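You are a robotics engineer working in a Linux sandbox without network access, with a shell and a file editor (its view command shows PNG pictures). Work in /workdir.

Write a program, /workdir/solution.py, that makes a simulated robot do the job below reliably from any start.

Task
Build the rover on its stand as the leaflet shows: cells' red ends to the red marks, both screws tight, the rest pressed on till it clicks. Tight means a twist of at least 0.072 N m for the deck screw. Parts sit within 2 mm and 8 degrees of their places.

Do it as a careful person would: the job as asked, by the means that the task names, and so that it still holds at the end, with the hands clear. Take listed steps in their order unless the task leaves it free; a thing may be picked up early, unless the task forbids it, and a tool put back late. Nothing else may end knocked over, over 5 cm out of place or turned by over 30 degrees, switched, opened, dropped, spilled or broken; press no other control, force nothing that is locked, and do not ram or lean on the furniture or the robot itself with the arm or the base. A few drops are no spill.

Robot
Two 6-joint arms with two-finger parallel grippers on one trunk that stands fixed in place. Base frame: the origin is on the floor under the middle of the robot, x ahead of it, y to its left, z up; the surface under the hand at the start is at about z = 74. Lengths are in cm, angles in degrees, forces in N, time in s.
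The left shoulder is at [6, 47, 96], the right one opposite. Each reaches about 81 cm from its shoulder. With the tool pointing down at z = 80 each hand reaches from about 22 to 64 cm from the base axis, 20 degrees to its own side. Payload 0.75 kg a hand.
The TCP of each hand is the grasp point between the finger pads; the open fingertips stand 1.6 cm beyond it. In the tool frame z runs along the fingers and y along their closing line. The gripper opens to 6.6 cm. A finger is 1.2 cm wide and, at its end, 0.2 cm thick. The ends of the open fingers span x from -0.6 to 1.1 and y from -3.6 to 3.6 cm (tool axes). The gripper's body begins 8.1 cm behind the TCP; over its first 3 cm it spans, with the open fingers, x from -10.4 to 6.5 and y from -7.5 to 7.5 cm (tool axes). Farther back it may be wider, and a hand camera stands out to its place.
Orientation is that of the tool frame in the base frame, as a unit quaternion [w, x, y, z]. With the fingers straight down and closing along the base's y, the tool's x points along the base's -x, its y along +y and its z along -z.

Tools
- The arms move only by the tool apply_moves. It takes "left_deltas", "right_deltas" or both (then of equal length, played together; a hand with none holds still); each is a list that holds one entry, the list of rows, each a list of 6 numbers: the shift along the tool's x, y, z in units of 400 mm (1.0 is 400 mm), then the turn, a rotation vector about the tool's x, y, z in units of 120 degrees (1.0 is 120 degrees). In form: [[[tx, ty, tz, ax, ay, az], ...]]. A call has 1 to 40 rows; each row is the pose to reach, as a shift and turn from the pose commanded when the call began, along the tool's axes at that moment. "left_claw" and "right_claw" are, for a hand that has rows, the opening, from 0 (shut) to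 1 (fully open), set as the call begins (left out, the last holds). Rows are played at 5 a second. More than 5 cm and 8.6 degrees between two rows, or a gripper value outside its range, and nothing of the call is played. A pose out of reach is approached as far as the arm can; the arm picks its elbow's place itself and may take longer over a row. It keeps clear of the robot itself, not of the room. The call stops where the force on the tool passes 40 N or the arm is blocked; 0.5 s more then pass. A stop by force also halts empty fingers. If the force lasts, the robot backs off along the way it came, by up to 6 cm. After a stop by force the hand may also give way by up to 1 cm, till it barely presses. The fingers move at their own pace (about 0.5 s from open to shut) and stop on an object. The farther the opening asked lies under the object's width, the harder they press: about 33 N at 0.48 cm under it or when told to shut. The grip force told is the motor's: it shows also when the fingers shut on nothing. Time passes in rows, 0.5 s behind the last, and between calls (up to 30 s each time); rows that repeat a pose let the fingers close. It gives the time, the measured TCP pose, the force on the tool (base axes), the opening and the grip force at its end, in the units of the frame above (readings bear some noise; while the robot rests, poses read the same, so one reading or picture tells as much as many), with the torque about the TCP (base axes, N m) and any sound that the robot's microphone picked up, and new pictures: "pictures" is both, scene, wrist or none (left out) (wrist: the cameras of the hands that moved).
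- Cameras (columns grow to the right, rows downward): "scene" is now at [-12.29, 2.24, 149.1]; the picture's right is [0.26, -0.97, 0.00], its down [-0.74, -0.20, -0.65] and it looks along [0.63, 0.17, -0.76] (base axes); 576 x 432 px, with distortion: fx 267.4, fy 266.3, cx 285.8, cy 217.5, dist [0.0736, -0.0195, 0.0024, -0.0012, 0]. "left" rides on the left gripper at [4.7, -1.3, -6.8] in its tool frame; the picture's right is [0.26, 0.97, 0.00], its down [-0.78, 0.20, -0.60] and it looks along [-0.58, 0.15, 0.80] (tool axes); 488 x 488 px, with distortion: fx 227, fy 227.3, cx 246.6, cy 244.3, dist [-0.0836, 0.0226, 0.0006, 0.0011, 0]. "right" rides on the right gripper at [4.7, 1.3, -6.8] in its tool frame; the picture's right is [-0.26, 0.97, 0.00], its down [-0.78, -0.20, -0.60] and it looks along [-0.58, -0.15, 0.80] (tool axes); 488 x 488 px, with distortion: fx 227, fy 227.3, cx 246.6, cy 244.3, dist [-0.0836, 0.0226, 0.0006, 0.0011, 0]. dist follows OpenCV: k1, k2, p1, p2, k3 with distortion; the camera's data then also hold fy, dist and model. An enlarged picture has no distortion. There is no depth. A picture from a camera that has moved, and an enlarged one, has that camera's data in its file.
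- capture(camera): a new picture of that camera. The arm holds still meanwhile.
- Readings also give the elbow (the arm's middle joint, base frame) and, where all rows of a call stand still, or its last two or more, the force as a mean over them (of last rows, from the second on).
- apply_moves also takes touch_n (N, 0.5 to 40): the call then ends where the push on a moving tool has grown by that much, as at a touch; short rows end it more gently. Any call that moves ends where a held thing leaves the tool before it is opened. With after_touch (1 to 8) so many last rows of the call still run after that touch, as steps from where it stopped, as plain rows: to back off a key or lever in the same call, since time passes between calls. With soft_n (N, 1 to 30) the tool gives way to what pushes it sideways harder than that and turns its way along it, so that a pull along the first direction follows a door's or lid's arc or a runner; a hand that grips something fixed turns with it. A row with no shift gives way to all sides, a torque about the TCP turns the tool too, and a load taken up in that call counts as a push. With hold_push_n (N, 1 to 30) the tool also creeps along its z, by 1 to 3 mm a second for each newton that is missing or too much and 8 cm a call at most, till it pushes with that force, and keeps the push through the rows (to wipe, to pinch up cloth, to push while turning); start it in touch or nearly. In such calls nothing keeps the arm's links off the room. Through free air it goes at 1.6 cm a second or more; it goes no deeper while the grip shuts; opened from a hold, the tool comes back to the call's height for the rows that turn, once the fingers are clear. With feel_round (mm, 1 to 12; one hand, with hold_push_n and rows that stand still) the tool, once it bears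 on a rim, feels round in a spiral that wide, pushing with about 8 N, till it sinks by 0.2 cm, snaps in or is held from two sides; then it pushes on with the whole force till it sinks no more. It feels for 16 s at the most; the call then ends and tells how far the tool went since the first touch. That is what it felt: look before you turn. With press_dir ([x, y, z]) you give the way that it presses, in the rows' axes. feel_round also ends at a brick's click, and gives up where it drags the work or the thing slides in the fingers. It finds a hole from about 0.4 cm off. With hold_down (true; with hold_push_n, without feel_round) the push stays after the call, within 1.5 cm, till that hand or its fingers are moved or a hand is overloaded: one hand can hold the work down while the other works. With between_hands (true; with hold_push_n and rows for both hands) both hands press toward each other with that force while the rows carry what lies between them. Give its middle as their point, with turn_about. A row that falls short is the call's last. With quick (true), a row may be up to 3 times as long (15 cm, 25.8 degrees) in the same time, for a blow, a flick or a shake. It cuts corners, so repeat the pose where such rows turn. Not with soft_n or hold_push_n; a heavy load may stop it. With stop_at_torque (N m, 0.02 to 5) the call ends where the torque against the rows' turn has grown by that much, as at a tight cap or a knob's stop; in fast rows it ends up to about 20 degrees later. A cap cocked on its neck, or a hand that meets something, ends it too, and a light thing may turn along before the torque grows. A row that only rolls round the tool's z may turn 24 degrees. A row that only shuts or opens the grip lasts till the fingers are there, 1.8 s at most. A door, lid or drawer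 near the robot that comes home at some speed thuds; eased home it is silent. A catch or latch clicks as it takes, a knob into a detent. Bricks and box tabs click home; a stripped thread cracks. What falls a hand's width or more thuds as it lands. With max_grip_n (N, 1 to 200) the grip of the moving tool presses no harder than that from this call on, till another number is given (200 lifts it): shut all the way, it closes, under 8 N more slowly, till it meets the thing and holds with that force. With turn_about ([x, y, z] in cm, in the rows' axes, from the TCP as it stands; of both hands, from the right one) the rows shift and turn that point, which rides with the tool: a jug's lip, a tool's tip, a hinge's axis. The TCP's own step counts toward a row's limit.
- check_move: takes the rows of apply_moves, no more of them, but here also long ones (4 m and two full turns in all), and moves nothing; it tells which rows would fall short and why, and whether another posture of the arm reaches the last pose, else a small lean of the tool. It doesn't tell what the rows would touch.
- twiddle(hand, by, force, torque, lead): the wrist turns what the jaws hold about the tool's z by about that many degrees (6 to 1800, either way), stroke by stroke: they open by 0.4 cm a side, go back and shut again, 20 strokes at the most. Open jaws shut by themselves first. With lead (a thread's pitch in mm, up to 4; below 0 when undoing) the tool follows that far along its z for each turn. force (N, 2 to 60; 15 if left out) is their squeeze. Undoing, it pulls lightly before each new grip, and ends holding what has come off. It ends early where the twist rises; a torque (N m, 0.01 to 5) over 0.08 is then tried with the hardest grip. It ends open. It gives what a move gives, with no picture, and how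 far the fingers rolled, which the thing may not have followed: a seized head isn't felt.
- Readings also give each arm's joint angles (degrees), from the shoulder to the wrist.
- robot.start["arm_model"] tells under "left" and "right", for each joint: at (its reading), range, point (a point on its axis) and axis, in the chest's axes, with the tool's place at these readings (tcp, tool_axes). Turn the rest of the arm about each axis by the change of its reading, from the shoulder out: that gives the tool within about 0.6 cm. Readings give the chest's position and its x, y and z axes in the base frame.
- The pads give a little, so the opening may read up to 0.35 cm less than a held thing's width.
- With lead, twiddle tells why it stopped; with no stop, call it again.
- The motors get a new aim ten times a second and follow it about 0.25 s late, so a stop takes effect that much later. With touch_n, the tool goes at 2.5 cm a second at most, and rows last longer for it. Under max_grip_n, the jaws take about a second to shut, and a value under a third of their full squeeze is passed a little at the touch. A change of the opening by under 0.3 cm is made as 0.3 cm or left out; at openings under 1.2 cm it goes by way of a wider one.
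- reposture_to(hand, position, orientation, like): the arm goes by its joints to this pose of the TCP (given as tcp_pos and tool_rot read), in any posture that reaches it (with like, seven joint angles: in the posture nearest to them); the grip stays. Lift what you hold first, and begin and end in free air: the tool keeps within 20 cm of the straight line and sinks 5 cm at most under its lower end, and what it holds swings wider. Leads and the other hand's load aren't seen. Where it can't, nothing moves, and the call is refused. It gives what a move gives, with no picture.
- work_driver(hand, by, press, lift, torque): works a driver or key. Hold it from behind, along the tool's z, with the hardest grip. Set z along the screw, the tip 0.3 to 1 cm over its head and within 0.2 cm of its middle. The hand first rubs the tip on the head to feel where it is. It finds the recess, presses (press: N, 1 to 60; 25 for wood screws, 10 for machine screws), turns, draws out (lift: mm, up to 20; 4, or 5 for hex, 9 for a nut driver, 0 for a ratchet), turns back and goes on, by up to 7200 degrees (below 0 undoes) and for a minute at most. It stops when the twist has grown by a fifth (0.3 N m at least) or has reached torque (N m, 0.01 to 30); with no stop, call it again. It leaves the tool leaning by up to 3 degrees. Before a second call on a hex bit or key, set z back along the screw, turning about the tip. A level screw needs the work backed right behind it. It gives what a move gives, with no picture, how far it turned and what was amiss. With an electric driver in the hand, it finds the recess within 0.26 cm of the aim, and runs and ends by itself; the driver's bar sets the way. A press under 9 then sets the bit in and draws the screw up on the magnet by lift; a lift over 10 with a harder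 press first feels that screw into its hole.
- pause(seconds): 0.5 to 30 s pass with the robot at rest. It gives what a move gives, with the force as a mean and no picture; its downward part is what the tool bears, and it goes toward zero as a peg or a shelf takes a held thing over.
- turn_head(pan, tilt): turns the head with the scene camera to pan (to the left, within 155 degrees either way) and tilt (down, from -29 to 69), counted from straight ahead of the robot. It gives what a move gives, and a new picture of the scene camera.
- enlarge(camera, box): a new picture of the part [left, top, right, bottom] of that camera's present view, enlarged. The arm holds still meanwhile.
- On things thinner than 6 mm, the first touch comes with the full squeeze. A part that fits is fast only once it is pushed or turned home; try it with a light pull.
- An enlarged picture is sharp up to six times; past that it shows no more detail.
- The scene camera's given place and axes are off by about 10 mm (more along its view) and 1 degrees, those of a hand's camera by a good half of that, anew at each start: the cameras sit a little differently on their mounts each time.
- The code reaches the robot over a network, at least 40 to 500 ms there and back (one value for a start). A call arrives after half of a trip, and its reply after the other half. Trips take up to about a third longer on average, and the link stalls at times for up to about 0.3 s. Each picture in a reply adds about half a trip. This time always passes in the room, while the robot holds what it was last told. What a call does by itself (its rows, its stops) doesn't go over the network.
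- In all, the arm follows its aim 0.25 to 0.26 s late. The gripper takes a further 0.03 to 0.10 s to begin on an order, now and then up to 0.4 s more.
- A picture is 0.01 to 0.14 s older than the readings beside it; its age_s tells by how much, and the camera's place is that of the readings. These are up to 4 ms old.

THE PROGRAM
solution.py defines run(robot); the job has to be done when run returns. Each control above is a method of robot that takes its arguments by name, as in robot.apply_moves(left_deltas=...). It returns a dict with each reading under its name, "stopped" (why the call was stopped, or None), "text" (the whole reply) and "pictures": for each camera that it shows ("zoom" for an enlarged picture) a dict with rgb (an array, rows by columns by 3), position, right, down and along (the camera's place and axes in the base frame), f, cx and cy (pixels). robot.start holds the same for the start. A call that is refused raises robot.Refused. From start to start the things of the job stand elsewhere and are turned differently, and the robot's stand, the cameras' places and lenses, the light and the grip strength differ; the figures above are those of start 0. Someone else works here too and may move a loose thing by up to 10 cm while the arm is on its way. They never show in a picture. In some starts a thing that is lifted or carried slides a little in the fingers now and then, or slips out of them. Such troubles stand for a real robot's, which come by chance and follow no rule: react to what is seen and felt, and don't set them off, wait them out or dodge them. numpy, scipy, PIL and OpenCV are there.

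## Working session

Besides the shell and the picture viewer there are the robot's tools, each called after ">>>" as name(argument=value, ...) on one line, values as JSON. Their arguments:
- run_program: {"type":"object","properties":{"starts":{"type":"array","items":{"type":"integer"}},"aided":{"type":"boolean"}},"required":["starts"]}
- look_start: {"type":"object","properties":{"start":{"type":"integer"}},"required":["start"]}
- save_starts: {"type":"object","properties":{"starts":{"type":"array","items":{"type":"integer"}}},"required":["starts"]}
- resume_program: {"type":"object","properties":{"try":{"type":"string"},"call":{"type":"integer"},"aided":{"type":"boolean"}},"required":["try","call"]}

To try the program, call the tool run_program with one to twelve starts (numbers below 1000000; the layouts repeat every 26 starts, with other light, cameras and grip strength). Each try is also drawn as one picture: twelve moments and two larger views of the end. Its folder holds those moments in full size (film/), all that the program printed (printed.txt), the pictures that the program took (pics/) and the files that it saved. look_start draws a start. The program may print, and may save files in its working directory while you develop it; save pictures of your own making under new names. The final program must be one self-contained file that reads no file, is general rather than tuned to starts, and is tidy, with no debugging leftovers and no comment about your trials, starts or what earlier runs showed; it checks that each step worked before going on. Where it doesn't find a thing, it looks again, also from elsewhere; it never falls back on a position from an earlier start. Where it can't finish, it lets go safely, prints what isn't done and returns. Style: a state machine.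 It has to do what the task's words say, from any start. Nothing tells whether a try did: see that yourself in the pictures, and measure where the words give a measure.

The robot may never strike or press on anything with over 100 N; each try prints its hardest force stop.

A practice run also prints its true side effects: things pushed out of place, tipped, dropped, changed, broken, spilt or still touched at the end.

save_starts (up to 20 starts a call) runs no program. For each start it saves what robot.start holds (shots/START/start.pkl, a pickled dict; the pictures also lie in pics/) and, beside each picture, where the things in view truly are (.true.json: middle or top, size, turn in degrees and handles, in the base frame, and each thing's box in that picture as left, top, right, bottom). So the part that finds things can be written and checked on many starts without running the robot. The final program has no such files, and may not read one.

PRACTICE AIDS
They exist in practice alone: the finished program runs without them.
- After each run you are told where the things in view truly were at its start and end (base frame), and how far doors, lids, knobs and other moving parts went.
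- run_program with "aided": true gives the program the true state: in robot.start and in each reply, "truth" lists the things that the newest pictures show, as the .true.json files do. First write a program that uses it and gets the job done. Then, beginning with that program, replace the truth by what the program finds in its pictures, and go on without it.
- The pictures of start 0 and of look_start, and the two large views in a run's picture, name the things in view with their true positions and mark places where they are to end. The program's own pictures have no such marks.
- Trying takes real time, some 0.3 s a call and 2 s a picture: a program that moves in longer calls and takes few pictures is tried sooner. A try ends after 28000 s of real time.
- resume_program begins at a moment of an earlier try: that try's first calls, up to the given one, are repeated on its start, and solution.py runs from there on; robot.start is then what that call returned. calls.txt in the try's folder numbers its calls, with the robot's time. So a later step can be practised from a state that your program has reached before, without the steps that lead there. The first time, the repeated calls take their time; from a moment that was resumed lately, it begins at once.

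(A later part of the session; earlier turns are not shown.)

```bash
cd /workdir; sed -n 1,400p src/h_job.py
```

```text
# ---------------------------------------------------------------- the job

MEDIUM, CREEP = (1.2, 4.0), (0.3, 2.0)
PUSHES, MOST_FORCE = (8, 13, 16, 20, 24, 27), 35  # N
DRIVING_PUSHES = (4, 8, 12, 12, 12, 12, 15, 15, 15)
STIRS = (0.07, 0.13, 0.19)  # cm
PATIENCE = 10  # failures in a row


class Search:
    """Where, across its way, a fit may really be; every try that catches makes its surroundings less likely."""

    PLACES = np.array(list(itertools.product(np.linspace(-0.4, 0.4, 41), repeat=2)))

    def __init__(self, way, scale=1.0):
        self.across, self.scale = normals(way), scale
        self.chances = (1 + (self.PLACES ** 2).sum(1) / 0.16 ** 2) ** -2

    def best(self):
        return self.scale * self.PLACES[ndimage.gaussian_filter(self.chances.reshape(41, 41), 3).argmax()] @ self.across

    def missed(self, offset):
        self.chances *= 1 - 0.6 * np.exp(-((self.PLACES - self.across @ offset / self.scale) ** 2).sum(1) / 0.16 ** 2)


class Job:
    """A state machine: each state is a method that does one step, checks it, and gives the next state."""

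    def __init__(self, robot):
        self.robot, self.bench, self.todo = robot, Bench(robot), list(SEATS)
        self.arm, self.plan, self.failures, self.shunned = self.bench.arms[0], None, 0, []
        self.last_seen, self.sought, self.undone, self.grip_width = {}, [], [], 0
        self.slack_screws, self.mirages, self.placed = [], [], None
        self.watches, self.rounds, self.retries, self.hidden = 0, 0, 0, None

    def run(self, state=None):
        state = state or self.survey
        while state:
            try:
                state = state()
            except (Trouble, self.robot.Refused, ValueError, IndexError) as trouble:
                print(f"{state.__name__}: {trouble}")
                self.failures += 1
                state = self.recover if self.failures < PATIENCE + 3 else self.abandon if self.failures < PATIENCE + 5 else None
        self.undone += ["a screw is not tight"] * len(self.slack_screws)
        if self.bench.driver and self.bench.driver.perched:
            self.undone.append("the driver is not back in its holder")
        for line in self.undone + [f"the {seat.kind} is not fitted" for seat in self.todo]:
            print("Not done:", line)

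    def use(self, arm):
        """Makes an arm the one at work; the other is parked."""
        self.bench.park(arm.partner)
        self.arm = arm
        return arm

    def face(self, point, distances):
        """Brings the nearer hand's camera to bear on a point. Gives the arm, or None if neither can do that."""
        bench = self.bench
        for arm in sorted(bench.arms, key=lambda arm: norm(SHOULDER[arm.hand] - point) + 15 * arm.parked):
            if len(bench.viewpoints(arm, point, distances)):
                bench.go_and_face(self.use(arm), point, distances)
                return arm
        return None

    def lose(self, part):
        self.last_seen[part.kind] = part.centre
        self.bench.loose = [other for other in self.bench.loose if other is not part]

    def survey(self):
        bench = self.bench
        for arm in bench.arms:
            bench.park(arm)
        self.robot.turn_head(pan=0, tilt=52)
        view = bench.overview()
        bench.find_station(view)
        bench.survey(view)
        return self.calibrate

    def calibrate(self):
        """Each arm learns its errors from views of its fingers and of the chassis, then checks the parts on its side."""
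        bench = self.bench
        for arm in bench.arms:
            self.use(arm)
            for opening in (FULL_OPENING, 3.5, 2.0):
                arm.set_opening(opening)
                bench.see_fingers(arm)
            arm.set_opening(FULL_OPENING)
            middle = bench.rover[:3, 3]
            bench.go_and_face(arm, middle, (14, 18))
            postures, visited = bench.viewpoints(arm, middle, (9, 13)), []
            for _ in range(10):
                if bench.see_rover(arm):
                    visited.append(arm.joints)
                if len(visited) == 6:
                    break
                apart = np.linalg.norm(postures[:, None] - np.array(visited + [arm.joints]), axis=2).min(1)
                best = (np.minimum(apart, 80) - 0.2 * np.linalg.norm(postures - arm.joints, axis=1)).argmax()
                bench.go(arm, postures[best])
                postures = np.delete(postures, best, 0)
            if len(visited) < 3:
                raise Trouble(f"the {arm.hand} hand's camera does not show the chassis")
            self.inspect([part for part in bench.loose if (part.centre[1] > 0) == (arm.hand == "left")], arm)
        bench.fixtures[:3], bench.calibrated = bench.body(), True
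        return self.choose

    def inspect(self, parts, arm=None):
        """Takes a close look at parts, and strikes off those that aren't there."""
        bench, distances = self.bench, (10, 14, 18)
        while parts := [part for part in parts if not part.inspected and part in bench.loose]:
            part = min(parts, key=lambda part: norm(part.centre - self.arm.tips()[:3, 3]))
            if arm and len(bench.viewpoints(arm, part.centre, distances)):
                bench.go_and_face(arm, part.centre, distances)
            elif arm or not self.face(part.centre, distances):
                self.lose(part)
                continue
            for other in parts:
                x, y, z = apply(inv(self.arm.eye()), other.centre)
                if other is part or (np.hypot(x, y) < 0.7 * z and z < 24):
                    bench.see_part(self.arm, other, 2.5)
            if not part.inspected:
                self.lose(part)

    def later_obstacles(self, part):
        """What will be on the bench when a part's turn comes."""
        bench, kinds = self.bench, [seat.kind for seat in self.todo]
        earlier = self.todo[:kinds.index(part.kind) + kinds.count(part.kind) - 1]
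        gone = [other for other in bench.loose if other.kind in kinds[:kinds.index(part.kind)]]
        return bench.things(gone) + [Thing(seat.kind, bench.rover @ seat.pose) for seat in earlier]

    def choose(self):
        """Decides what comes next: to find a missing part, to shift one that will be hard to get at, or to fit one."""
        self.rounds += 1
        hopeless = self.failures >= PATIENCE or self.rounds > 4 * PATIENCE
        if self.arm.load is self.bench.driver:
            if hopeless or self.retries < 0:
                return self.return_driver
            return self.lay_driver if self.hidden else self.drive if self.slack_screws else self.return_driver
        if hopeless or not self.todo:
            return self.take_driver if self.bench.driver.perched and not hopeless else self.finish
        if self.placed:
            return self.check
        bench, seat = self.bench, self.todo[0]
        if self.slack_screws and seat.kind != "screw" and self.failures < PATIENCE - 2:
            return self.take_driver
        self.inspect(bench.loose)
        for kind in (other.kind for other in self.todo):
            if bench.missing(kind) > 0 and (kind == seat.kind or kind not in self.sought):
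                self.sought.append(kind)
                return self.hunt
        for part in bench.loose:
            if not part.vetted and part.shifts < 2 and part.kind in (other.kind for other in self.todo):
                cost = pick_cost(bench, part, self.later_obstacles(part))
                if cost > AWKWARD:
                    self.plan = shift_plan(bench, part)
                    if self.plan.cost + 2 < cost:
                        return self.pick
                part.vetted = True
        parts = [part for part in bench.loose if part.kind == seat.kind]
        parts = [part for part in parts if part.perched] or parts
        self.plan = best_plan(bench, parts, seat, self.shunned)
        if (self.plan.cost == np.inf or self.failures > 3) and hidden_by_driver(bench, parts[0]):
            self.hidden, parts[0].vetted = parts[0], False
            return self.take_driver
        if self.plan.cost == np.inf:
            self.mirages += [parts[0].centre] * (self.failures % 3 > 0)
            self.lose(parts[0])
            raise Trouble(f"there is no way to bring the {seat.kind} to its place")
        return self.pick

    def hunt(self):
        """Looks for a missing part: where it was last, then from the head, then all over the table with the hands."""
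        bench, kind = self.bench, self.sought[-1]

        def confirmed(candidates):
            for part in candidates:
                known = self.mirages + [other.centre for other in bench.loose if other.kind == kind]
                if any(norm(part.centre - place) < 1.5 for place in known):
                    continue
                bench.loose.append(part)
                self.inspect([part])
                if part in bench.loose:
                    return True
            return False

        def scan(place):
            arm = self.face(place, (14, 18))
            if not arm:
                return False
            view = arm.camera.look(arm.eye(), place[None], 11)
            return (confirmed(bench.candidates(view, kind, 2, RESTS[kind], 0.55, arm.fingers()))
                    or confirmed(bench.perched_candidates(view, kind, arm.fingers())))

        def from_the_head():
            for arm in bench.arms:
                bench.park(arm)
            return confirmed(bench.candidates(bench.overview(), kind, 3, RESTS[kind], 0.5))

        last = self.last_seen.get(kind, apply(bench.rover, 10 * EY)) * [1, 1, 0] + (TABLE_TOP + 2) * EZ
        grid = np.array(list(itertools.product(range(26, 72, 14), range(-63, 64, 14), [TABLE_TOP + 1])), float)
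        grid = sorted(grid[bench.inside(grid) > -8], key=lambda place: norm(place - last))
        if scan(last) or from_the_head() or any(map(scan, grid)):
            self.sought = [other for other in self.sought if other != kind]
        elif kind == self.todo[0].kind:
            self.mirages = []
            raise Trouble(f"the {kind} is nowhere to be seen")
        return self.choose

    def touch_table(self, tips):
        """Lowers the fingertips from near a pose onto the table, and learns their height from that."""
        arm = self.arm
        down = shift(0, 0, -over_table(tips, arm.opening)) @ tips
        arm.slide(shift(0, 0, -0.15) @ down, CREEP, free=False)
        arm.push(down, 0 * EZ, -3 * EZ, np.zeros(3), 2)
        note('  touch', over_table(arm.tips(), arm.opening).round(2))
        arm.touches(lambda state: arm.tips(None, state), np.zeros(3), -EZ, over_table(arm.tips(), arm.opening))

    def pick(self):
        bench, plan, arm, part = self.bench, self.plan, self.use(self.plan.arm), self.plan.part
        tips = part.pose @ plan.pick
        self.shunned.append(plan.grasp)
        bench.go(arm, arm.solve(backed(tips, way_in(tips))), plan.opening)
        part.inspected = False
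        for share in (0.35, 0):
            if not bench.see_part(arm, part, 0.8) and not part.inspected:
                raise Trouble(f"the {part.kind} is not where it was")
            tips = part.pose @ plan.pick
            arm.slide(backed(tips, share * way_in(tips)), MEDIUM if share else SLOW)
        if norm((tips - arm.tips())[:3, 3]) > 0.9:
            raise Trouble(f"the hand can't get at the {part.kind}")
        arm.settle(tips, (0.1, 1))
        slippery = part.kind == "screw" or (part.kind in ROUND and not plan.width)
        for _ in range(3 if slippery and over_table(tips, arm.opening) < 0.4 else 0):
            self.touch_table(tips)
            bench.see_part(arm, part, 0.5)
            tips = part.pose @ plan.pick
            note('  off', (tips - arm.tips())[:3, 3])
            if abs((tips - arm.tips())[:2, 3] @ unit(tips[:2, 0])) < 0.15:
                break
            arm.slide(shift(0, 0, 0.4) @ arm.tips())
            arm.settle(shift(0, 0, 0.15) @ tips)
        part.inspected = False
        arm.grip(firmly=bool(plan.width))
        if part.perched and arm.opening < 0.1:
            self.mirages.append(part.centre)
            self.lose(part)
        if not (-0.4 < arm.opening - plan.width < 0.15 if plan.width else arm.opening > 0.15):
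            raise Trouble(f"the grip on the {part.kind} is {arm.opening} cm wide, which doesn't fit")
        self.shunned.pop()
        arm.carry(part, shift(*(inv(arm.tips()) @ tips)[:3, 3] * [1, 0, 1]) @ inv(plan.grasp))
        self.grip_width, self.retries = arm.opening, 1
        bench.loose.remove(part)
        arm.slide(shift(0, 0, 2.5) @ arm.tips(), (0.8, 3))
        return self.carry if plan.width else self.set_down

    def sees_load(self):
        """Finds how the part sits in the fingers, where it may have slid. False if that doesn't show."""
        return any(self.bench.see_load(self.arm, doubts) for doubts in (GRIP_DOUBTS, SLID_DOUBTS))

    def see_load(self):
        if not self.sees_load():
            raise Trouble(f"the {self.arm.load.kind} can't be made out in the fingers")

    def carry(self):
        """Brings the part over its goal; if the way it is held doesn't allow for that goal, another is planned."""
        bench, arm, seat = self.bench, self.arm, self.todo[0]

        def lead_in():
            return bench.rover[:3, :3] @ seat.way * (seat.stroke + 1.5) if self.plan.direct else -2.5 * EZ

        self.sees_load()
        self.watches = 0
        for _ in range(3):
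            tips = self.plan.goal @ inv(arm.held())
            if hand_costs(arm, tips, arm.opening + RELEASE_SLACK, bench.things(), lead_in(), HELD_GIVE, RELEASE_SLACK) == np.inf:
                self.shunned.append(self.plan.grasp)
                self.plan = best_plan(bench, [arm.load], seat, self.shunned)
                if self.plan.cost == np.inf:
                    raise Trouble(f"the {seat.kind}, as it is held, can't be brought anywhere")
            if not self.plan.direct:
                return self.set_down
            before = arm.held()
            bench.go(arm, arm.solve(backed(self.plan.goal @ inv(before), lead_in())))
            if not self.sees_load():
                return self.watch
            if path_lengths(np.array([before, arm.held()]), 0.3, 4)[0] < 1:
                return self.insert
        raise Trouble(f"the {seat.kind} does not stay put in the fingers")

    def release(self, slack):
        """Opens the fingers a little and draws the hand back."""
        arm = self.arm
        arm.relax()
        if arm.shut and arm.opening > 0.2:
            arm.set_opening(arm.opening + slack + 0.1)
        arm.carry(None)
        tips = arm.tips()
        arm.slide(backed(tips, way_in(tips)), MEDIUM)

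    def set_down(self):
        """Puts the part down on the table."""
        bench, arm, part, plan = self.bench, self.arm, self.arm.load, self.plan
        bench.go(arm, arm.solve(shift(0, 0, 2.5) @ plan.goal @ inv(arm.held())))
        if plan.width:
            self.sees_load()
        arm.slide(shift(0, 0, -0.05) @ plan.goal @ inv(arm.held()), free=False)
        part.pose = laid(part.kind, arm.tips() @ arm.held())
        part.perched, part.vetted, part.shifts = False, bool(plan.width), part.shifts + (not plan.width)
        bench.loose.append(part)
        self.release(PICK_SLACK)
        bench.see_part(arm, part, 1.5)
        return self.choose

    def look_at_rover(self, arm, points):
        """Finds the rover anew, which may have slid on its stand, in a close view of some points. Gives the view."""
        bench, view = self.bench, arm.camera.look(arm.eye(), points, 2.5)
        arm.shaken(bench.rover[:3, 3])
        if not bench.see_rover(arm, view) and not bench.see_rover(arm):
            raise Trouble("the rover can't be made out")
        view.eye = arm.eye()
        return view

    def land(self, arm, tips, way):
        """Sets shut fingertips on the rover, from a little way off."""
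        self.look_at_rover(arm, apply(self.bench.rover, self.bench.built.hull))
        arm.settle(backed(tips, 0.8 * way), (0.1, 1))
        arm.slide(tips, CREEP, free=False)

    def steady(self, tips, place, force):
        """Has the other hand hold the rover down, which would tip on its stand when pressed at a place. True if it does."""
        bench, arm, helper = self.bench, self.arm, self.arm.partner
        hold, firmness = holding_pose(bench, arm, [arm.tips(), tips], arm.opening + RELEASE_SLACK, place, force)
        note('  hold', round(firmness), firmness and apply(inv(bench.rover), hold[:3, 3]), firmness and round(angle_between(hold[:3, 2], -EZ)))
        if hold is None or self.failures >= 6:
            return False
        bench.go(helper, helper.solve(backed(hold, -2 * EZ)), 0)
        self.land(helper, hold, -EZ)
        helper.bear_down(hold, firmness)
        return True

    def lift_off(self):
        """Lifts the hand that held the rover down."""
        helper = self.arm.partner
        if not helper.parked and self.bench.room(helper, helper.joints) < 1:
            helper.relax()
            helper.slide(shift(0, 0, 2) @ helper.tips(), MEDIUM)

    def ease_off(self):
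        self.lift_off()
        self.bench.park(self.arm.partner)

    def press(self, seat, tips, point, play=np.inf):
        """Pushes harder and harder on a point of the fingertips' frame, and rocks the part, till there is a sound.

        The push leans against any drift to the side. False if a light one leaves the point short by more than some play."""
        arm, rover = self.arm, self.bench.rover[:3, :3]
        way, pivot, start = rover @ seat.way, apply(tips, point), apply(arm.tips(), point)
        force = PUSHES[0] * rover @ seat.thrust
        arm.push(tips, 0 * force, force, point)
        report(self, PUSHES[0])
        if "snap" not in arm.heard and (pivot - apply(arm.tips(), point)) @ way > play:
            return False
        felt = 0
        for size in PUSHES[1:]:
            size = size if felt < MOST_FORCE - 5 else force @ way
            for rock in [0 * EZ] + (seat.rocks(size) + [0 * EZ] if size > PUSHES[1] else []):
                drift, felt = apply(arm.tips(), point) - start, max(felt, norm(arm.force))
                if "snap" in arm.heard or "pop" in arm.heard or norm(drift) > 0.7 or felt > MOST_FORCE:
                    return True
                before, force = force, size * rover @ seat.thrust - np.clip(20 * (drift - way * (drift @ way)), -4, 4)
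                arm.push(nudged(tips, pivot, np.r_[0, 0, 0, rover @ rock]), before, force, point, 2 if rock.any() else 4)
                if "snap" in arm.heard or not rock.any(): report(self, size)
            felt = max(felt, norm(arm.force))
        return True

    def lower(self, goal, way, stroke, look, search, tries):
        """Lowers the load along a way into a fit. Where it catches, stirs it round; then lifts it, looks and tries again.

        Yields the pose meant for the fingertips whenever the load seems to have gone in."""
        arm, kind = self.arm, self.arm.load.kind
        middle = arm.load.shape.bounds.mean((0, 1)) * (kind != "driver")

        def tips(short):
            return shift(*aside - way * short) @ goal @ inv(arm.held())

        def carried(state):
            return arm.tips(None, state) @ arm.held(state)

        def offset():
            return apply(carried(arm.state), middle) - apply(goal, middle)

        def gap():
            return -offset() @ way * ("snap" not in arm.heard)

        def advance(short):
            arm.slide(tips(short), CREEP, free=False)
            if not short and kind not in ("screw", "cell"):
                arm.push(tips(0), way * 0, way * 3, apply(arm.held(), middle), 2)
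```

```bash
cd /workdir; sed -n 401,800p src/h_job.py
```

```text
            for _ in range(2):
                if kind == "cell" and abs((offset() - aside) @ goal[:3, 0]) > 0.06:
                    arm.slide(tips(short), CREEP, free=False)
            report(self, round(short, 2), goal)

        stages = [(stroke - past, stroke - past + lag) for past, lag in ((0.45, 0.25), (1.2, 0.5)) if stroke > past + 0.1]
        stages.append((0, max(0.25, 0.12 * stroke)))
        for _ in range(tries):
            aside, stirs = search.best(), [] if kind in ("screw", "driver") else list(STIRS)
            search.missed(aside)
            arm.slide(tips(stroke + 0.35))
            look()
            arm.settle(tips(stroke + 0.3), (0.045, 0.5))
            report(self, f'aim {(100 * self.bench.rover[:3, :3].T @ aside).round().astype(int)}', goal)
            for short, caught in stages:
                advance(short)
                while (before := gap()) > caught and stirs:
                    radius = stirs.pop(0)
                    arm.stir(tips(before), apply(arm.held(), middle), radius * normals(way), 10 * radius * way, 3 * way)
                    report(self, f'stir{radius}', goal)
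                    if gap() < before - 0.15:
                        aside = offset() - way * (offset() @ way)
                        advance(short)
                if gap() > caught:
                    break
            else:
                yield tips(0)
            left = gap()
            arm.relax()
            if abs(left - stroke) < 0.3:
                arm.touches(carried, middle, way, left - stroke)
            arm.slide(shift(*way * (gap() - stroke - 0.4)) @ arm.tips())

    def insert(self):
        """Brings the part into its seat, presses it home if it is one that clicks, and lets go."""
        bench, arm, part, seat, goal = self.bench, self.arm, self.arm.load, self.todo[0], self.plan.goal
        look = functools.partial(self.look_at_rover, arm, apply(goal, part.shape.hull))
        self.look_at_rover(arm, apply(bench.rover, bench.built.hull))
        firm = not seat.tips_rover or self.steady(goal @ inv(arm.held()), apply(goal, seat.spot), seat.burden)
        arm.heard = ""
        for tips in self.lower(goal, bench.rover[:3, :3] @ seat.way, seat.stroke, look,
                               Search(bench.rover[:3, :3] @ seat.way), 2 + self.watches):
            if seat.span or not (seat.clicks and firm) or self.press(seat, tips, apply(arm.held(), seat.spot), 0.2):
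                break
        else:
            if self.watches < 2:
                return self.watch
            self.retries = 0
            raise Trouble(f"the {part.kind} does not go into its place")
        part.pose, part.perched, self.placed = bench.rover @ seat.pose, True, part
        bench.loose.append(part)
        self.release(RELEASE_SLACK)
        if arm.heard.rfind("snap") > arm.heard.rfind("pop"):
            return self.advance
        return self.mend if "pop" in arm.heard and "snap" not in arm.heard else self.check

    def watch_load(self, points):
        """Has the other hand's camera look at some points of the load from two sides. Gives from how many it saw them."""
        bench, arm, helper, middle = self.bench, self.arm, self.arm.partner, points.mean(0)
        self.lift_off()
        postures = bench.viewpoints(helper, middle, (5, 8, 11), (20, 40, 55, 70))
        sights, seen_from = unit((helper.tips(postures) @ helper.mount)[:, :3, 3] - middle), []
        in_the_way = gaps(obstacles(arm, arm.joints)[:1] + bench.fitted, middle + np.arange(2, 14.0)[:, None, None] * sights)
        costs = 3 * abs(sights[:, 2] - 0.5) + 2 * ramp(0.3 - in_the_way).sum(0) + 0.3 * bench.random.random(len(postures))
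        for _ in range(min(4, len(postures))):
            alike = sum(abs(unit(sights[:, :2]) @ side) for side in seen_from)
            best = (costs + 2 * alike + np.linalg.norm(postures - helper.joints, axis=1) / 300).argmin()
            costs += np.exp(-np.linalg.norm(sights - sights[best], axis=1) / 0.2)
            bench.go(helper, postures[best])
            view = helper.camera.look(helper.eye(), points, 3)
            helper.shaken(bench.rover[:3, 3])
            if bench.see_rover(helper) and bench.see_rover(helper, view):
                view.eye = helper.eye()
                before = arm.tips() @ arm.held()
                seen_from += [unit(sights[best, :2])] if bench.watch_load(arm, view) else []
                note('  watch', len(seen_from), (step_to(before, arm.tips() @ arm.held(), apply(inv(before), middle)).reshape(2, 3) @ bench.rover[:3, :3]).ravel(), sights[best] @ bench.rover[:3, :3])
            if len(seen_from) == 2:
                break
        return len(seen_from)

    def watch(self):
        """Finds with the other hand's camera where the part really is: its own sees poorly how far off it is."""
        bench, arm, seat, goal = self.bench, self.arm, self.todo[0], self.plan.goal
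        self.watches += 1
        arm.slide(backed(goal @ inv(arm.held()), bench.rover[:3, :3] @ seat.way * (seat.stroke + 0.6)))
        self.look_at_rover(arm, apply(goal, arm.load.shape.hull))
        seen = self.sees_load()
        arm.carry(arm.load, arm.held(), WATCH_DOUBTS if seen else np.maximum(WATCH_DOUBTS, SLID_DOUBTS))
        if not self.watch_load(apply(arm.tips() @ arm.held(), arm.load.shape.hull)) and not seen:
            raise Trouble(f"the {seat.kind} can't be made out in the fingers")
        self.ease_off()
        return self.insert

    def shows_in_place(self, part):
        """Whether the camera of the hand at work shows a part at the next seat."""
        bench, goal = self.bench, self.bench.rover @ self.todo[0].pose
        view = self.look_at_rover(self.arm, apply(goal, part.shape.hull))
        fit = locate(view, part.shape, [goal], 0.7, (0.15, 0.15, 0.15, 3, 3, 3),
                     bench.hiding(self.arm) + drawn(bench.things([part])))
        note('  check', fit and (round(fit.score, 2), log6(inv(goal) @ fit.pose)))
        if not fit or fit.score < 0.45:
            return False
        found = untwisted(part.kind, fit.pose, goal)
        moved_by = np.linalg.norm(apply(found, part.shape.hull) - apply(goal, part.shape.hull), axis=1)
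        if part.kind != "screw" and not self.todo[0].clicks:
            return moved_by.max() < 0.42
        return moved_by.mean() < 0.3 or path_lengths(np.array([goal, fit.pose]), 0.45, max(8, 14 / part.shape.radius))[0] < 1

    def check(self):
        """Looks whether the part that was put in is in its place; if that doesn't show, looks again from elsewhere."""
        part = self.placed
        if norm(self.arm.tips()[:3, 3] - part.centre) > 11 or not self.shows_in_place(part):
            self.ease_off()
            if not self.face(part.centre, (9, 12)) or not self.shows_in_place(part):
                self.placed, part.inspected = None, False
                raise Trouble(f"the {part.kind} is not in its place")
        return self.poke if self.todo[0].clicks else self.advance

    def press_home(self, seat):
        """Presses on a part that is in its seat with shut fingertips. True if it clicks."""
        bench, way = self.bench, self.bench.rover[:3, :3] @ seat.way
        for spot in seat.pokes:
            self.ease_off()
            spot = apply(bench.rover @ seat.pose, np.array(spot))
            arm, tips = poking_pose(bench, seat, spot)
            if arm:
                bench.go(self.use(arm), arm.solve(backed(tips, 2 * way)), seat.span)
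                if seat.tips_rover:
                    self.steady(tips, spot, seat.burden)
                arm.heard = ""
                self.land(arm, backed(tips, 0.15 * way) if seat.span else tips, way)
                if seat.span:
                    arm.settle(backed(tips, 0.15 * way), (0.045, 0.5))
                    arm.set_opening(0)
                self.poking = tips
                self.press(seat, tips, apply(inv(tips), spot))
                arm.relax()
                arm.set_opening(seat.span)
                arm.slide(backed(tips, 2.5 * way), MEDIUM)
                if "snap" in arm.heard:
                    return True
        return False

    def poke(self):
        """Presses the part home; if it won't click, it is taken out and put in anew."""
        seat = self.todo[0]
        if not self.press_home(seat):
            if self.failures < PATIENCE // 2:
                self.shunned.append(self.plan.grasp)
                self.placed.inspected, self.placed = False, None
                raise Trouble(f"the {seat.kind} has not clicked")
            self.undone.append(f"the {seat.kind} has not clicked")
        return self.advance

    def mend(self):
        """Presses the nearest part home again, as something has popped out of its catch."""
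        fitted = [seat for seat in SEATS if seat.clicks and seat not in self.todo]
        seat = min(fitted, key=lambda seat: norm((seat.pose - self.todo[0].pose)[:3, 3]), default=None)
        if seat and not self.press_home(seat):
            self.undone.append(f"the {seat.kind} may have come loose")
        return self.check

    def advance(self):
        seat = self.todo.pop(0)
        self.bench.loose.remove(self.placed)
        self.bench.add_to_rover(Thing(seat.kind, self.bench.rover @ seat.pose))
        self.slack_screws += self.bench.fitted[-1:] if seat.kind == "screw" else []
        self.failures, self.rounds, self.shunned, self.placed = 0, 0, [], None
        self.ease_off()
        return self.choose

    def take_driver(self):
        """Takes the driver out of its holder, or from where it was laid."""
        bench, driver = self.bench, self.bench.driver
        arm = self.face(driver.centre, (16, 20))
        if not arm or not bench.see_part(arm, driver, 2.5):
            raise Trouble("the driver is not where it was")
        bench.see_part(arm, bench.holder, 1.0)
        arm, grasp = driver_grasp(bench, [screw.pose[:3, 3] for screw in self.slack_screws], self.hidden)
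        tips = driver.pose @ grasp
        bench.go(self.use(arm), arm.solve(backed(tips, 2 * way_in(tips))), FULL_OPENING)
        for share in (1, 0):
            if not bench.see_part(arm, driver, 1.0):
                raise Trouble("the driver is not where it was")
            bench.see_part(arm, bench.holder, 1.0)
            tips = driver.pose @ grasp
            arm.slide(backed(tips, share * way_in(tips)), MEDIUM)
        arm.settle(tips, (0.1, 1))
        arm.set_opening(0)
        if abs(arm.opening - DRIVER_WIDTH) > 0.4:
            raise Trouble(f"the grip on the driver is {arm.opening} cm wide, which doesn't fit")
        arm.carry(driver, inv(grasp))
        arm.weight, self.grip_width, self.retries = DRIVER_WEIGHT, arm.opening, 2
        bench.fixtures.remove(driver)
        bench.driver_home = bench.driver_home if driver.perched else driver.pose
        arm.slide(shift(0, 0, DRIVER_LIFT) @ arm.tips(), (0.8, 3))
        return self.choose

    def lay_driver(self):
        """Lays the driver on the table for the time being, as it keeps the hands from a part where it stands."""
        bench, arm, driver = self.bench, self.arm, self.bench.driver
        goal, cost = laying_pose(bench, arm, inv(arm.held()), self.hidden)
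        if cost == np.inf:
            raise Trouble("there is no place to lay the driver")
        bench.go(arm, arm.solve(shift(0, 0, 3) @ goal @ inv(arm.held())))
        self.see_driver()
        arm.settle(shift(0, 0, 0.6) @ goal @ inv(arm.held()), (0.15, 1))
        arm.slide(shift(0, 0, -0.1) @ goal @ inv(arm.held()), CREEP, free=False)
        driver.pose, driver.perched, arm.weight, self.hidden = goal, True, 0.0, None
        self.release(FULL_OPENING)
        bench.fixtures.append(driver)
        bench.see_part(arm, driver, 1.5)
        return self.choose

    def see_driver(self):
        """Finds how the driver sits in the fingers."""
        self.see_load()
        self.arm.carry(self.arm.load, self.arm.held(), GRIP_DOUBTS)
        self.bench.see_bit(self.arm)

    def draw_bit(self, rise):
        """Draws the bit up out of a screw's head; while it is wedged there, wriggles it under a light pull."""
        arm, start = self.arm, self.arm.tips()
        arm.relax()
        for radius in 2 * STIRS:
            arm.stir(shift(0, 0, 0.2) @ start, arm.held()[:3, 3], radius * normals(EZ), 8 * radius * EZ, 5 * EZ)
            note('  draw', radius, (arm.tips() - start)[:3, 3], arm.force)
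            if (arm.tips() - start)[2, 3] > 0.3:
                break
        arm.slide(shift(0, 0, rise) @ start, free=False)
        note('  drawn', rise, (arm.tips() - start)[:3, 3], arm.force)

    def drive(self):
        """Sets the bit in a screw's head and presses, which starts the driver, till its clutch clicks."""
        bench, arm, screw = self.bench, self.arm, self.slack_screws[0]
        head = apply(screw.pose, 0.41 * EZ)
        self.see_driver()
        goal, cost = driving_pose(bench, arm, inv(arm.held()), head, arm.joints)
        if cost == np.inf:
            self.retries = 0
            raise Trouble("the driver, as it is held, can't be brought to the screw")

        def tips(height):
            return shift(*aside + height * EZ) @ goal @ inv(arm.held())

        def height():
            return (arm.tips() @ arm.held())[2, 3] - head[2]

        aside = bench.random.normal(0, 0.04 * self.failures, 3) * [1, 1, 0]
        bench.go(arm, arm.solve(tips(1.3)))
        arm.shaken(bench.rover[:3, 3])
        bench.see_rover(arm)
        self.see_driver()
        arm.settle(tips(1.0), (0.15, 0.7))
        self.watch_load(np.array([head, head + 3 * EZ]))
        self.steady(tips(-0.9), head, -13 * EZ)
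        arm.settle(tips(0.35), (0.05, 0.5))
        arm.heard = ""
        try:
            arm.slide(tips(-0.6 if screw.driven else -0.2), CREEP, free=False)
            for before, force in zip((0,) + DRIVING_PUSHES, DRIVING_PUSHES):
                clicked = "click" in arm.heard
                arm.push(tips(np.clip(height(), -1.0, 0)), -before * EZ, -force * EZ, arm.held()[:3, 3])
                report(self, force, goal)
                if clicked:
                    break
        finally:
            screw.driven |= height() < -0.5
            if "click" in arm.heard and height() < -0.1:
                screw.pose = shift(0, 0, -SCREW_RISE) @ screw.pose
                self.slack_screws.remove(screw)
                self.failures, self.retries = 0, 2
        self.draw_bit(1.3 - height())
        self.ease_off()
        if screw in self.slack_screws:
            raise Trouble("the driver has not tightened the screw")
        return self.choose

    def return_driver(self):
        """Stands the driver back in its holder."""
        bench, arm, driver, holder = self.bench, self.arm, self.bench.driver, self.bench.holder
        depth = holder.shape.high[2] - IN_HOLDER[2, 3]

        def look():
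            self.see_driver()
            bench.see_part(arm, holder, 1.0)
            goal[:3, 3] = (holder.pose @ IN_HOLDER)[:3, 3]

        goal = bench.driver_home.copy()
        self.see_driver()
        bench.go(arm, arm.solve(shift(0, 0, depth + 1.5) @ goal @ inv(arm.held())))
        look()
        if next(self.lower(goal, -EZ, depth, look, Search(-EZ, 2.5), 10), None) is None:
            raise Trouble("the driver does not go into its holder")
        driver.pose, driver.perched, arm.weight, self.hidden = goal, False, 0.0, None
        self.release(FULL_OPENING)
        bench.fixtures.append(driver)
        if not bench.see_part(arm, driver, 1.0):
            self.undone.append("the driver does not seem to stand in its holder")
        return self.choose

    def recover(self):
        """Gets the arms into a known state, clear of things."""
        bench, arm = self.bench, self.arm
        for some in bench.arms:
            if some is arm or not some.in_step:
                with contextlib.suppress(self.robot.Refused):
                    some.renew_aim()
        if arm.load and arm.opening < max(self.grip_width - 0.6, 0.12):
            arm.load.pose = arm.tips() @ arm.held()
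            self.lose(arm.load)
            arm.carry(None)
        if arm.load is bench.driver and norm((arm.tips() @ arm.held() - bench.rover)[:3, 3]) < 9:
            self.draw_bit(2.2)
        elif arm.load and bench.room(arm, arm.joints) < 0.5:
            arm.slide(shift(0, 0, 2) @ arm.tips())
        elif not arm.load and bench.fitted and bench.room(arm, arm.joints) < 1.5:
            self.release(PICK_SLACK)
        self.ease_off()
        if bench.askew is not None and self.failures < PATIENCE:
            return self.reseat
        self.retries -= 1
        if arm.load and arm.load is not bench.driver:
            if self.plan.width and self.retries >= 0 and self.failures < PATIENCE:
                return self.carry
            self.shunned.append(inv(arm.held()))
            self.plan = Shift(bench, arm.load, arm)
            if self.plan.cost < np.inf:
                return self.set_down
            raise Trouble(f"there is no place to put the {arm.load.kind} down")
        return self.choose if bench.calibrated or self.failures >= PATIENCE else self.survey

    def reseat(self):
        """Drags the rover off the fence of its stand, on which it has come to ride."""
        bench, tipped, self.bench.askew = self.bench, self.bench.askew, None
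        self.retries += 1
        homes = holding_spots(bench)
        downhill, spots = unit(tipped[:3, 2] * [1, 1, 0]), apply(tipped @ inv(bench.rover), homes)
        ways = (homes - spots) * [1, 1, 0] + 0.35 * downhill
        if self.arm.load:
            bench.go(self.arm, self.arm.solve(shift(0, 0, 4) @ self.arm.tips()))
        else:
            bench.park(self.arm)
        things = bench.things() + obstacles(self.arm, self.arm.joints) * bool(self.arm.load)
        _, arm, tips, best = pressing_pose([arm for arm in bench.arms if not arm.load], homes,
                                           0.3 * (spots.mean(0) - spots) @ downhill - 3 * np.linalg.norm(ways, axis=1), -EZ, things)
        if not arm:
            raise Trouble("there is no way to set the rover straight")
        tips = shift(*spots[best] - homes[best]) @ tips
        bench.go(arm, arm.solve(backed(tips, -2 * EZ)), 0)
        arm.settle(backed(tips, -0.8 * EZ), (0.1, 1))
        arm.slide(tips, CREEP, free=False)
        arm.push(tips, 0 * EZ, -7 * EZ, np.zeros(3))
        goal, way = shift(*ways[best]) @ arm.tips(), unit(ways[best])
        for pull in (3, 6, 9, 12):
            arm.slide(goal, CREEP, free=False, yields=arm.yielding(arm.joints, pull * way - 7 * EZ))
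            note('  drag', (arm.tips() - tips)[:3, 3], ways[best], downhill, apply(inv(bench.rover), tips[:3, 3]), log6(inv(bench.rover) @ tipped))
            if (goal - arm.tips())[:3, 3] @ way < 0.1:
                break
        arm.relax()
        arm.slide(shift(0, 0, 2) @ arm.tips(), MEDIUM)
        self.look_at_rover(arm, apply(bench.rover, bench.built.hull))
        return self.recover

    def finish(self):
        """Makes sure that the rover sits straight on its stand, and takes the hands away."""
        bench = self.bench
        if self.failures < PATIENCE and self.face(bench.rover[:3, 3], (16, 20)):
            self.look_at_rover(self.arm, apply(bench.rover, bench.built.hull))
        for arm in bench.arms:
            bench.park(arm)

    def abandon(self):
        """The last resort: lowers the load onto whatever lies below it, and lets go."""
        arm = self.arm
        if arm.load:
            arm.renew_aim()
            below = np.array([shift(0, 0, -drop) @ arm.tips() for drop in np.arange(0, 50, 0.2)])
            joints = arm.solve(below)
            free = (joint_margin(joints) > 0) & (self.bench.room(arm, np.nan_to_num(joints)) > 0)
            arm.slide(below[free.argmin()], MEDIUM, free=False)
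            self.release(FULL_OPENING)
        return self.finish


def run(robot):
    Job(robot).run()
```

```bash
cd /workdir; awk '/^lay_driver t1677/,/^recover/' runs/061_start43/notes.txt | cut -c1-260; cat dev/tq.sh; cat dev/hook.py | head -120
```

```text
lay_driver t1677 w914 screw
   #208 driver 0.95 sh0.93 [ 0.04 -0.11  0.04  0.58 -0.18  0.24] n7 r1.0 0.4s
   #209 bit 0.82 sh0.72 [-0.03  0.04  0.01 -1.03 -0.77 -0.13] n7 r2.5 0.1s
  !! Trouble('something blocks the right arm')
recover t1701 w932 screw
#!/bin/bash
# tq.sh RUN a b : hand | aim-joints | joints, force
sed -n "$2,$3p" /workdir/runs/$1*/torque.txt | awk -v n=$2 '{printf "%d h%s |", n++, $1; for(i=2;i<=7;i++) printf " %.1f", $i-$(i+6); printf " |"; for(i=8;i<=13;i++) printf " %.1f",$i; printf " | %.0f %.0f %.0f\n",$14,$15,$16}'
# ---- development only
import pickle,time,os,traceback,re
np.set_printoptions(suppress=True,precision=2,linewidth=200)
os.makedirs('o',exist_ok=True); NOTE=open('notes.txt','w'); T0=time.time(); NPIC=[0]; NOW=[0.]; CALLS=[0]
def note(*a): print(*a,file=NOTE,flush=True)
def show(v,g=.8): return np.ascontiguousarray((np.clip(v.image/1.15,0,1)**g*255).astype(np.uint8)[...,::-1])
def keep(v): return dict(image=v.image.astype(np.float16),focal=v.focal,centre=v.centre,eye=v.eye.copy())
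def name_of(shape): return next((k for k,s in SHAPES.items() if s is shape),'fingers' if len(shape.planes)==2 else 'built')
_locate=locate; QUIET=[True]
def locate(view,shape,guesses,reach,spread,others=(),tries=3,sampled=False):
    t0=time.time(); f=_locate(view,shape,guesses,reach,spread,others,tries,sampled)
    if view.size.max()<1000 and not QUIET[0]:
        NPIC[0]+=1; n=NPIC[0]; im=show(view); t=f.pose if f else guesses[0]
        view.cover(others); s=Sketch(view,shape,t,500)
        for u in s.at: cv2.circle(im,tuple(np.round(u*8).astype(int)),5,(255,0,255),-1,cv2.LINE_AA,3)
        txt=f'{n} {name_of(shape)} {f.score if f else -1:.2f}'; cv2.putText(im,txt,(3,20),0,.7,(255,0,0),2); cv2.imwrite(f'o/{n:04d}.jpg',im)
        note('   #'+txt,f'sh{f.share if f else 0:.2f}',step_to(guesses[0],t,shape.centre),f'n{len(guesses)} r{reach:.1f} {time.time()-t0:.1f}s')
        pickle.dump(dict(jpg=cv2.imencode('.jpg',(np.clip(view.image/1.5,0,1)*255).astype(np.uint8),[1,97])[1],focal=view.focal,centre=view.centre,eye=view.eye,shape=name_of(shape),
            guesses=np.array(guesses),reach=reach,spread=spread,pose=t,others=[(name_of(s),p) for s,p in others],opening=[a.opening for a in JOB[0].bench.arms],done=len(JOB[0].bench.fitted),rover=JOB[0].bench.rover),open(f'o/{n:04d}.pkl','wb'))
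    return f
_read=Arm.read; LAST={}
def read(self,reply): NOW[0]=reply['time_s']; LAST.clear(); LAST.update(reply); _read(self,reply)
Arm.read=read
JOB=[None]
def traced(name):
    f=getattr(Job,name)
    @functools.wraps(f)
    def g(self,*a):
        if name=='choose': checkpoint(self)
        JOB[0]=self; QUIET[0]=name=='survey'; p=self.plan
        note(f'{name} t{NOW[0]:.0f} w{time.time()-T0:.0f}',self.todo[0].kind if self.todo else '',*([p.arm.hand,f'cost {p.cost:.1f} direct {p.direct} {p.part.kind} tilt {angle_between((p.part.pose@p.pick)[:3,2],-EZ):.0f}>{angle_between((p.goal@p.grasp)[:3,2],-EZ):.0f} w{p.width} at',p.part.centre.round()] if name=='pick' else []))
        try: return f(self,*a)
        except Exception as e:
            note('  !!',repr(e))
            if not isinstance(e,Trouble): traceback.print_exc()
            raise
    setattr(Job,name,g)
for _n in 'survey calibrate choose hunt pick carry set_down insert watch mend check poke take_driver lay_driver drive return_driver recover reseat finish abandon'.split():
    if hasattr(Job,_n): traced(_n)
def report(job,force,goal=None):
    b,p=job.bench,job.plan; a=job.arm; R=b.rover; goal=p.goal if goal is None else goal; sh=SHAPES['bit' if a.load is b.driver else p.part.kind]; F=np.array(LAST[a.hand+'_wrist_force']); text=a.heard
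    loc=lambda t,g:np.r_[R[:3,:3].T@step_to(g,t,sh.centre)[:3],R[:3,:3].T@step_to(g,t,sh.centre)[3:]]; I=lambda v:v.round().astype(int)
    if not a.load: note(f' P {force}',I(100*R[:3,:3].T@(a.tips()-job.poking)[:3,3]),'F',I(F),'g',a.opening,LAST[a.hand+'_gripper_force'],text); return
    t=a.tips()@a.held(); m=loc(t,goal); note(f' R {force}: m',I(m[:3]*100),f'{norm(m[3:]):.1f}','F',I(F),'g',a.opening,LAST[a.hand+'_gripper_force'],text,f'#{NPIC[0]}')
SEEN=[0,'feel',26]
_play=Arm.play; TQ=open('torque.txt','w')
def play(self,aims,opening=None,**o):
    t=_play(self,aims,opening,**o); h=self.hand
    print(HANDS.index(h),*np.r_[inverse(h,self.aim),self.joints,LAST[h+'_wrist_force'],LAST[h+'_torque']].round(3),file=TQ,flush=True); return t
Arm.play=play

import sys,types,glob,io
def brief(t): return ' | '.join(l for l in t.split('\n') if l and not re.match('(left|right)_|chest|head |time_s|(left|right) joints allow|stops so far',l))
class Proxy:
    def __init__(s,r): s.r=r; s.start=r.start; s.Refused=r.Refused
    def __getattr__(s,n):
        f=getattr(s.r,n)
        def g(**k):
            CALLS[0]+=1; r=f(**k)
            if 'time_s' in r: NOW[0]=r['time_s']
            t=brief(r.get('text',''))
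            if t and n!='enlarge': note('   >',CALLS[0],n,t[:400])
            return r
        return g
ROBOT=[None]
class Pk(pickle.Pickler):
    def persistent_id(s,o):
        if isinstance(o,Proxy): return ('robot',0)
        if isinstance(o,type) and globals().get(o.__name__) is o and o.__module__==__name__: return ('class',o.__name__)
        if isinstance(o,Shape): return next((('shape',k) for k,v in SHAPES.items() if v is o),None)
        if isinstance(o,Seat): return ('seat',SEATS.index(o))
        if isinstance(o,Plan): return ('none',0)
class Up(pickle.Unpickler):
    def persistent_load(s,p): return {'robot':lambda k:ROBOT[0],'class':lambda k:globals()[k],'shape':lambda k:SHAPES[k],'seat':lambda k:SEATS[k],'none':lambda k:None}[p[0]](p[1])
def checkpoint(job):
    with open(f'ck_{NOW[0]:.1f}.pkl','wb') as f: Pk(f).dump((job,CALLS[0],NOW[0],[a.reading for a in job.bench.arms]))
    note('CK call',CALLS[0])
def start_number():
    m=re.search(r'start(\d+)',os.getcwd()); return int(m.group(1)) if m else -1
def get_job(robot):
    "a fresh job, or the one saved at the moment that is resumed"
    ROBOT[0]=Proxy(robot)
    if robot.start['time_s']<1: return Job(ROBOT[0]),False
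    fs=sorted(glob.glob(f'/workdir/runs/*_start{start_number()}*/ck_*.pkl'),key=lambda f:abs(float(f.split('ck_')[1][:-4])-robot.start['time_s']))
    job,CALLS[0],NOW[0],_=Up(open(fs[0],'rb')).load(); note('resumed',fs[0],robot.start['time_s'],[a.reading[:3,3]-robot.start.get(a.hand+'_tcp_pos',0) for a in job.bench.arms])
    for k,v in Job(Fresh(job)).__dict__.items(): job.__dict__.setdefault(k,v)
    for t in job.bench.things(): t.__dict__.setdefault("vetted",False); t.__dict__.setdefault("driven",False); t.__dict__.setdefault('shifts',0)
    job.bench.arms[1].partner,job.bench.arms[0].partner=job.bench.arms; job.bench.fixtures[:3]=job.bench.body()
    for a in job.bench.arms: a.heard=''; a.force=np.zeros(3)
    if job.bench.driver.pose[2,3]>76 and not job.bench.driver.perched and job.bench.driver in job.bench.fixtures: job.bench.driver.pose=job.bench.holder.pose@IN_HOLDER
    job.bench.calibrated=True; job.bench.__dict__.setdefault("askew",None); job.bench.__dict__.setdefault("driver_home",job.bench.driver.pose)
    if job.bench.fixtures[0].margin<3: job.bench.fixtures[:3]=job.bench.body()
    JOB[0]=job; return job,True
class Fresh:
    def __init__(s,job): s.start=pickle.load(open('/workdir/shots/0/start.pkl','rb'))
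def run(robot):
    job,resumed=get_job(robot); job.run(job.choose if resumed else None)
_print=print
def print(*a,**k):
    if k: return _print(*a,**k)
    if str(a[0]).startswith('Not done') and 'not fitted' in str(a[1]): return
    _print(str(a[0])[:70],*a[1:])
def snap(job,name,pts,margin=1.5,arm=None):
    a=arm or job.arm; v=a.camera.look(a.eye(),np.array(pts),margin); cv2.imwrite(name+'.jpg',show(v)); pickle.dump(keep(v),open(name+'.pkl','wb')); return v
```

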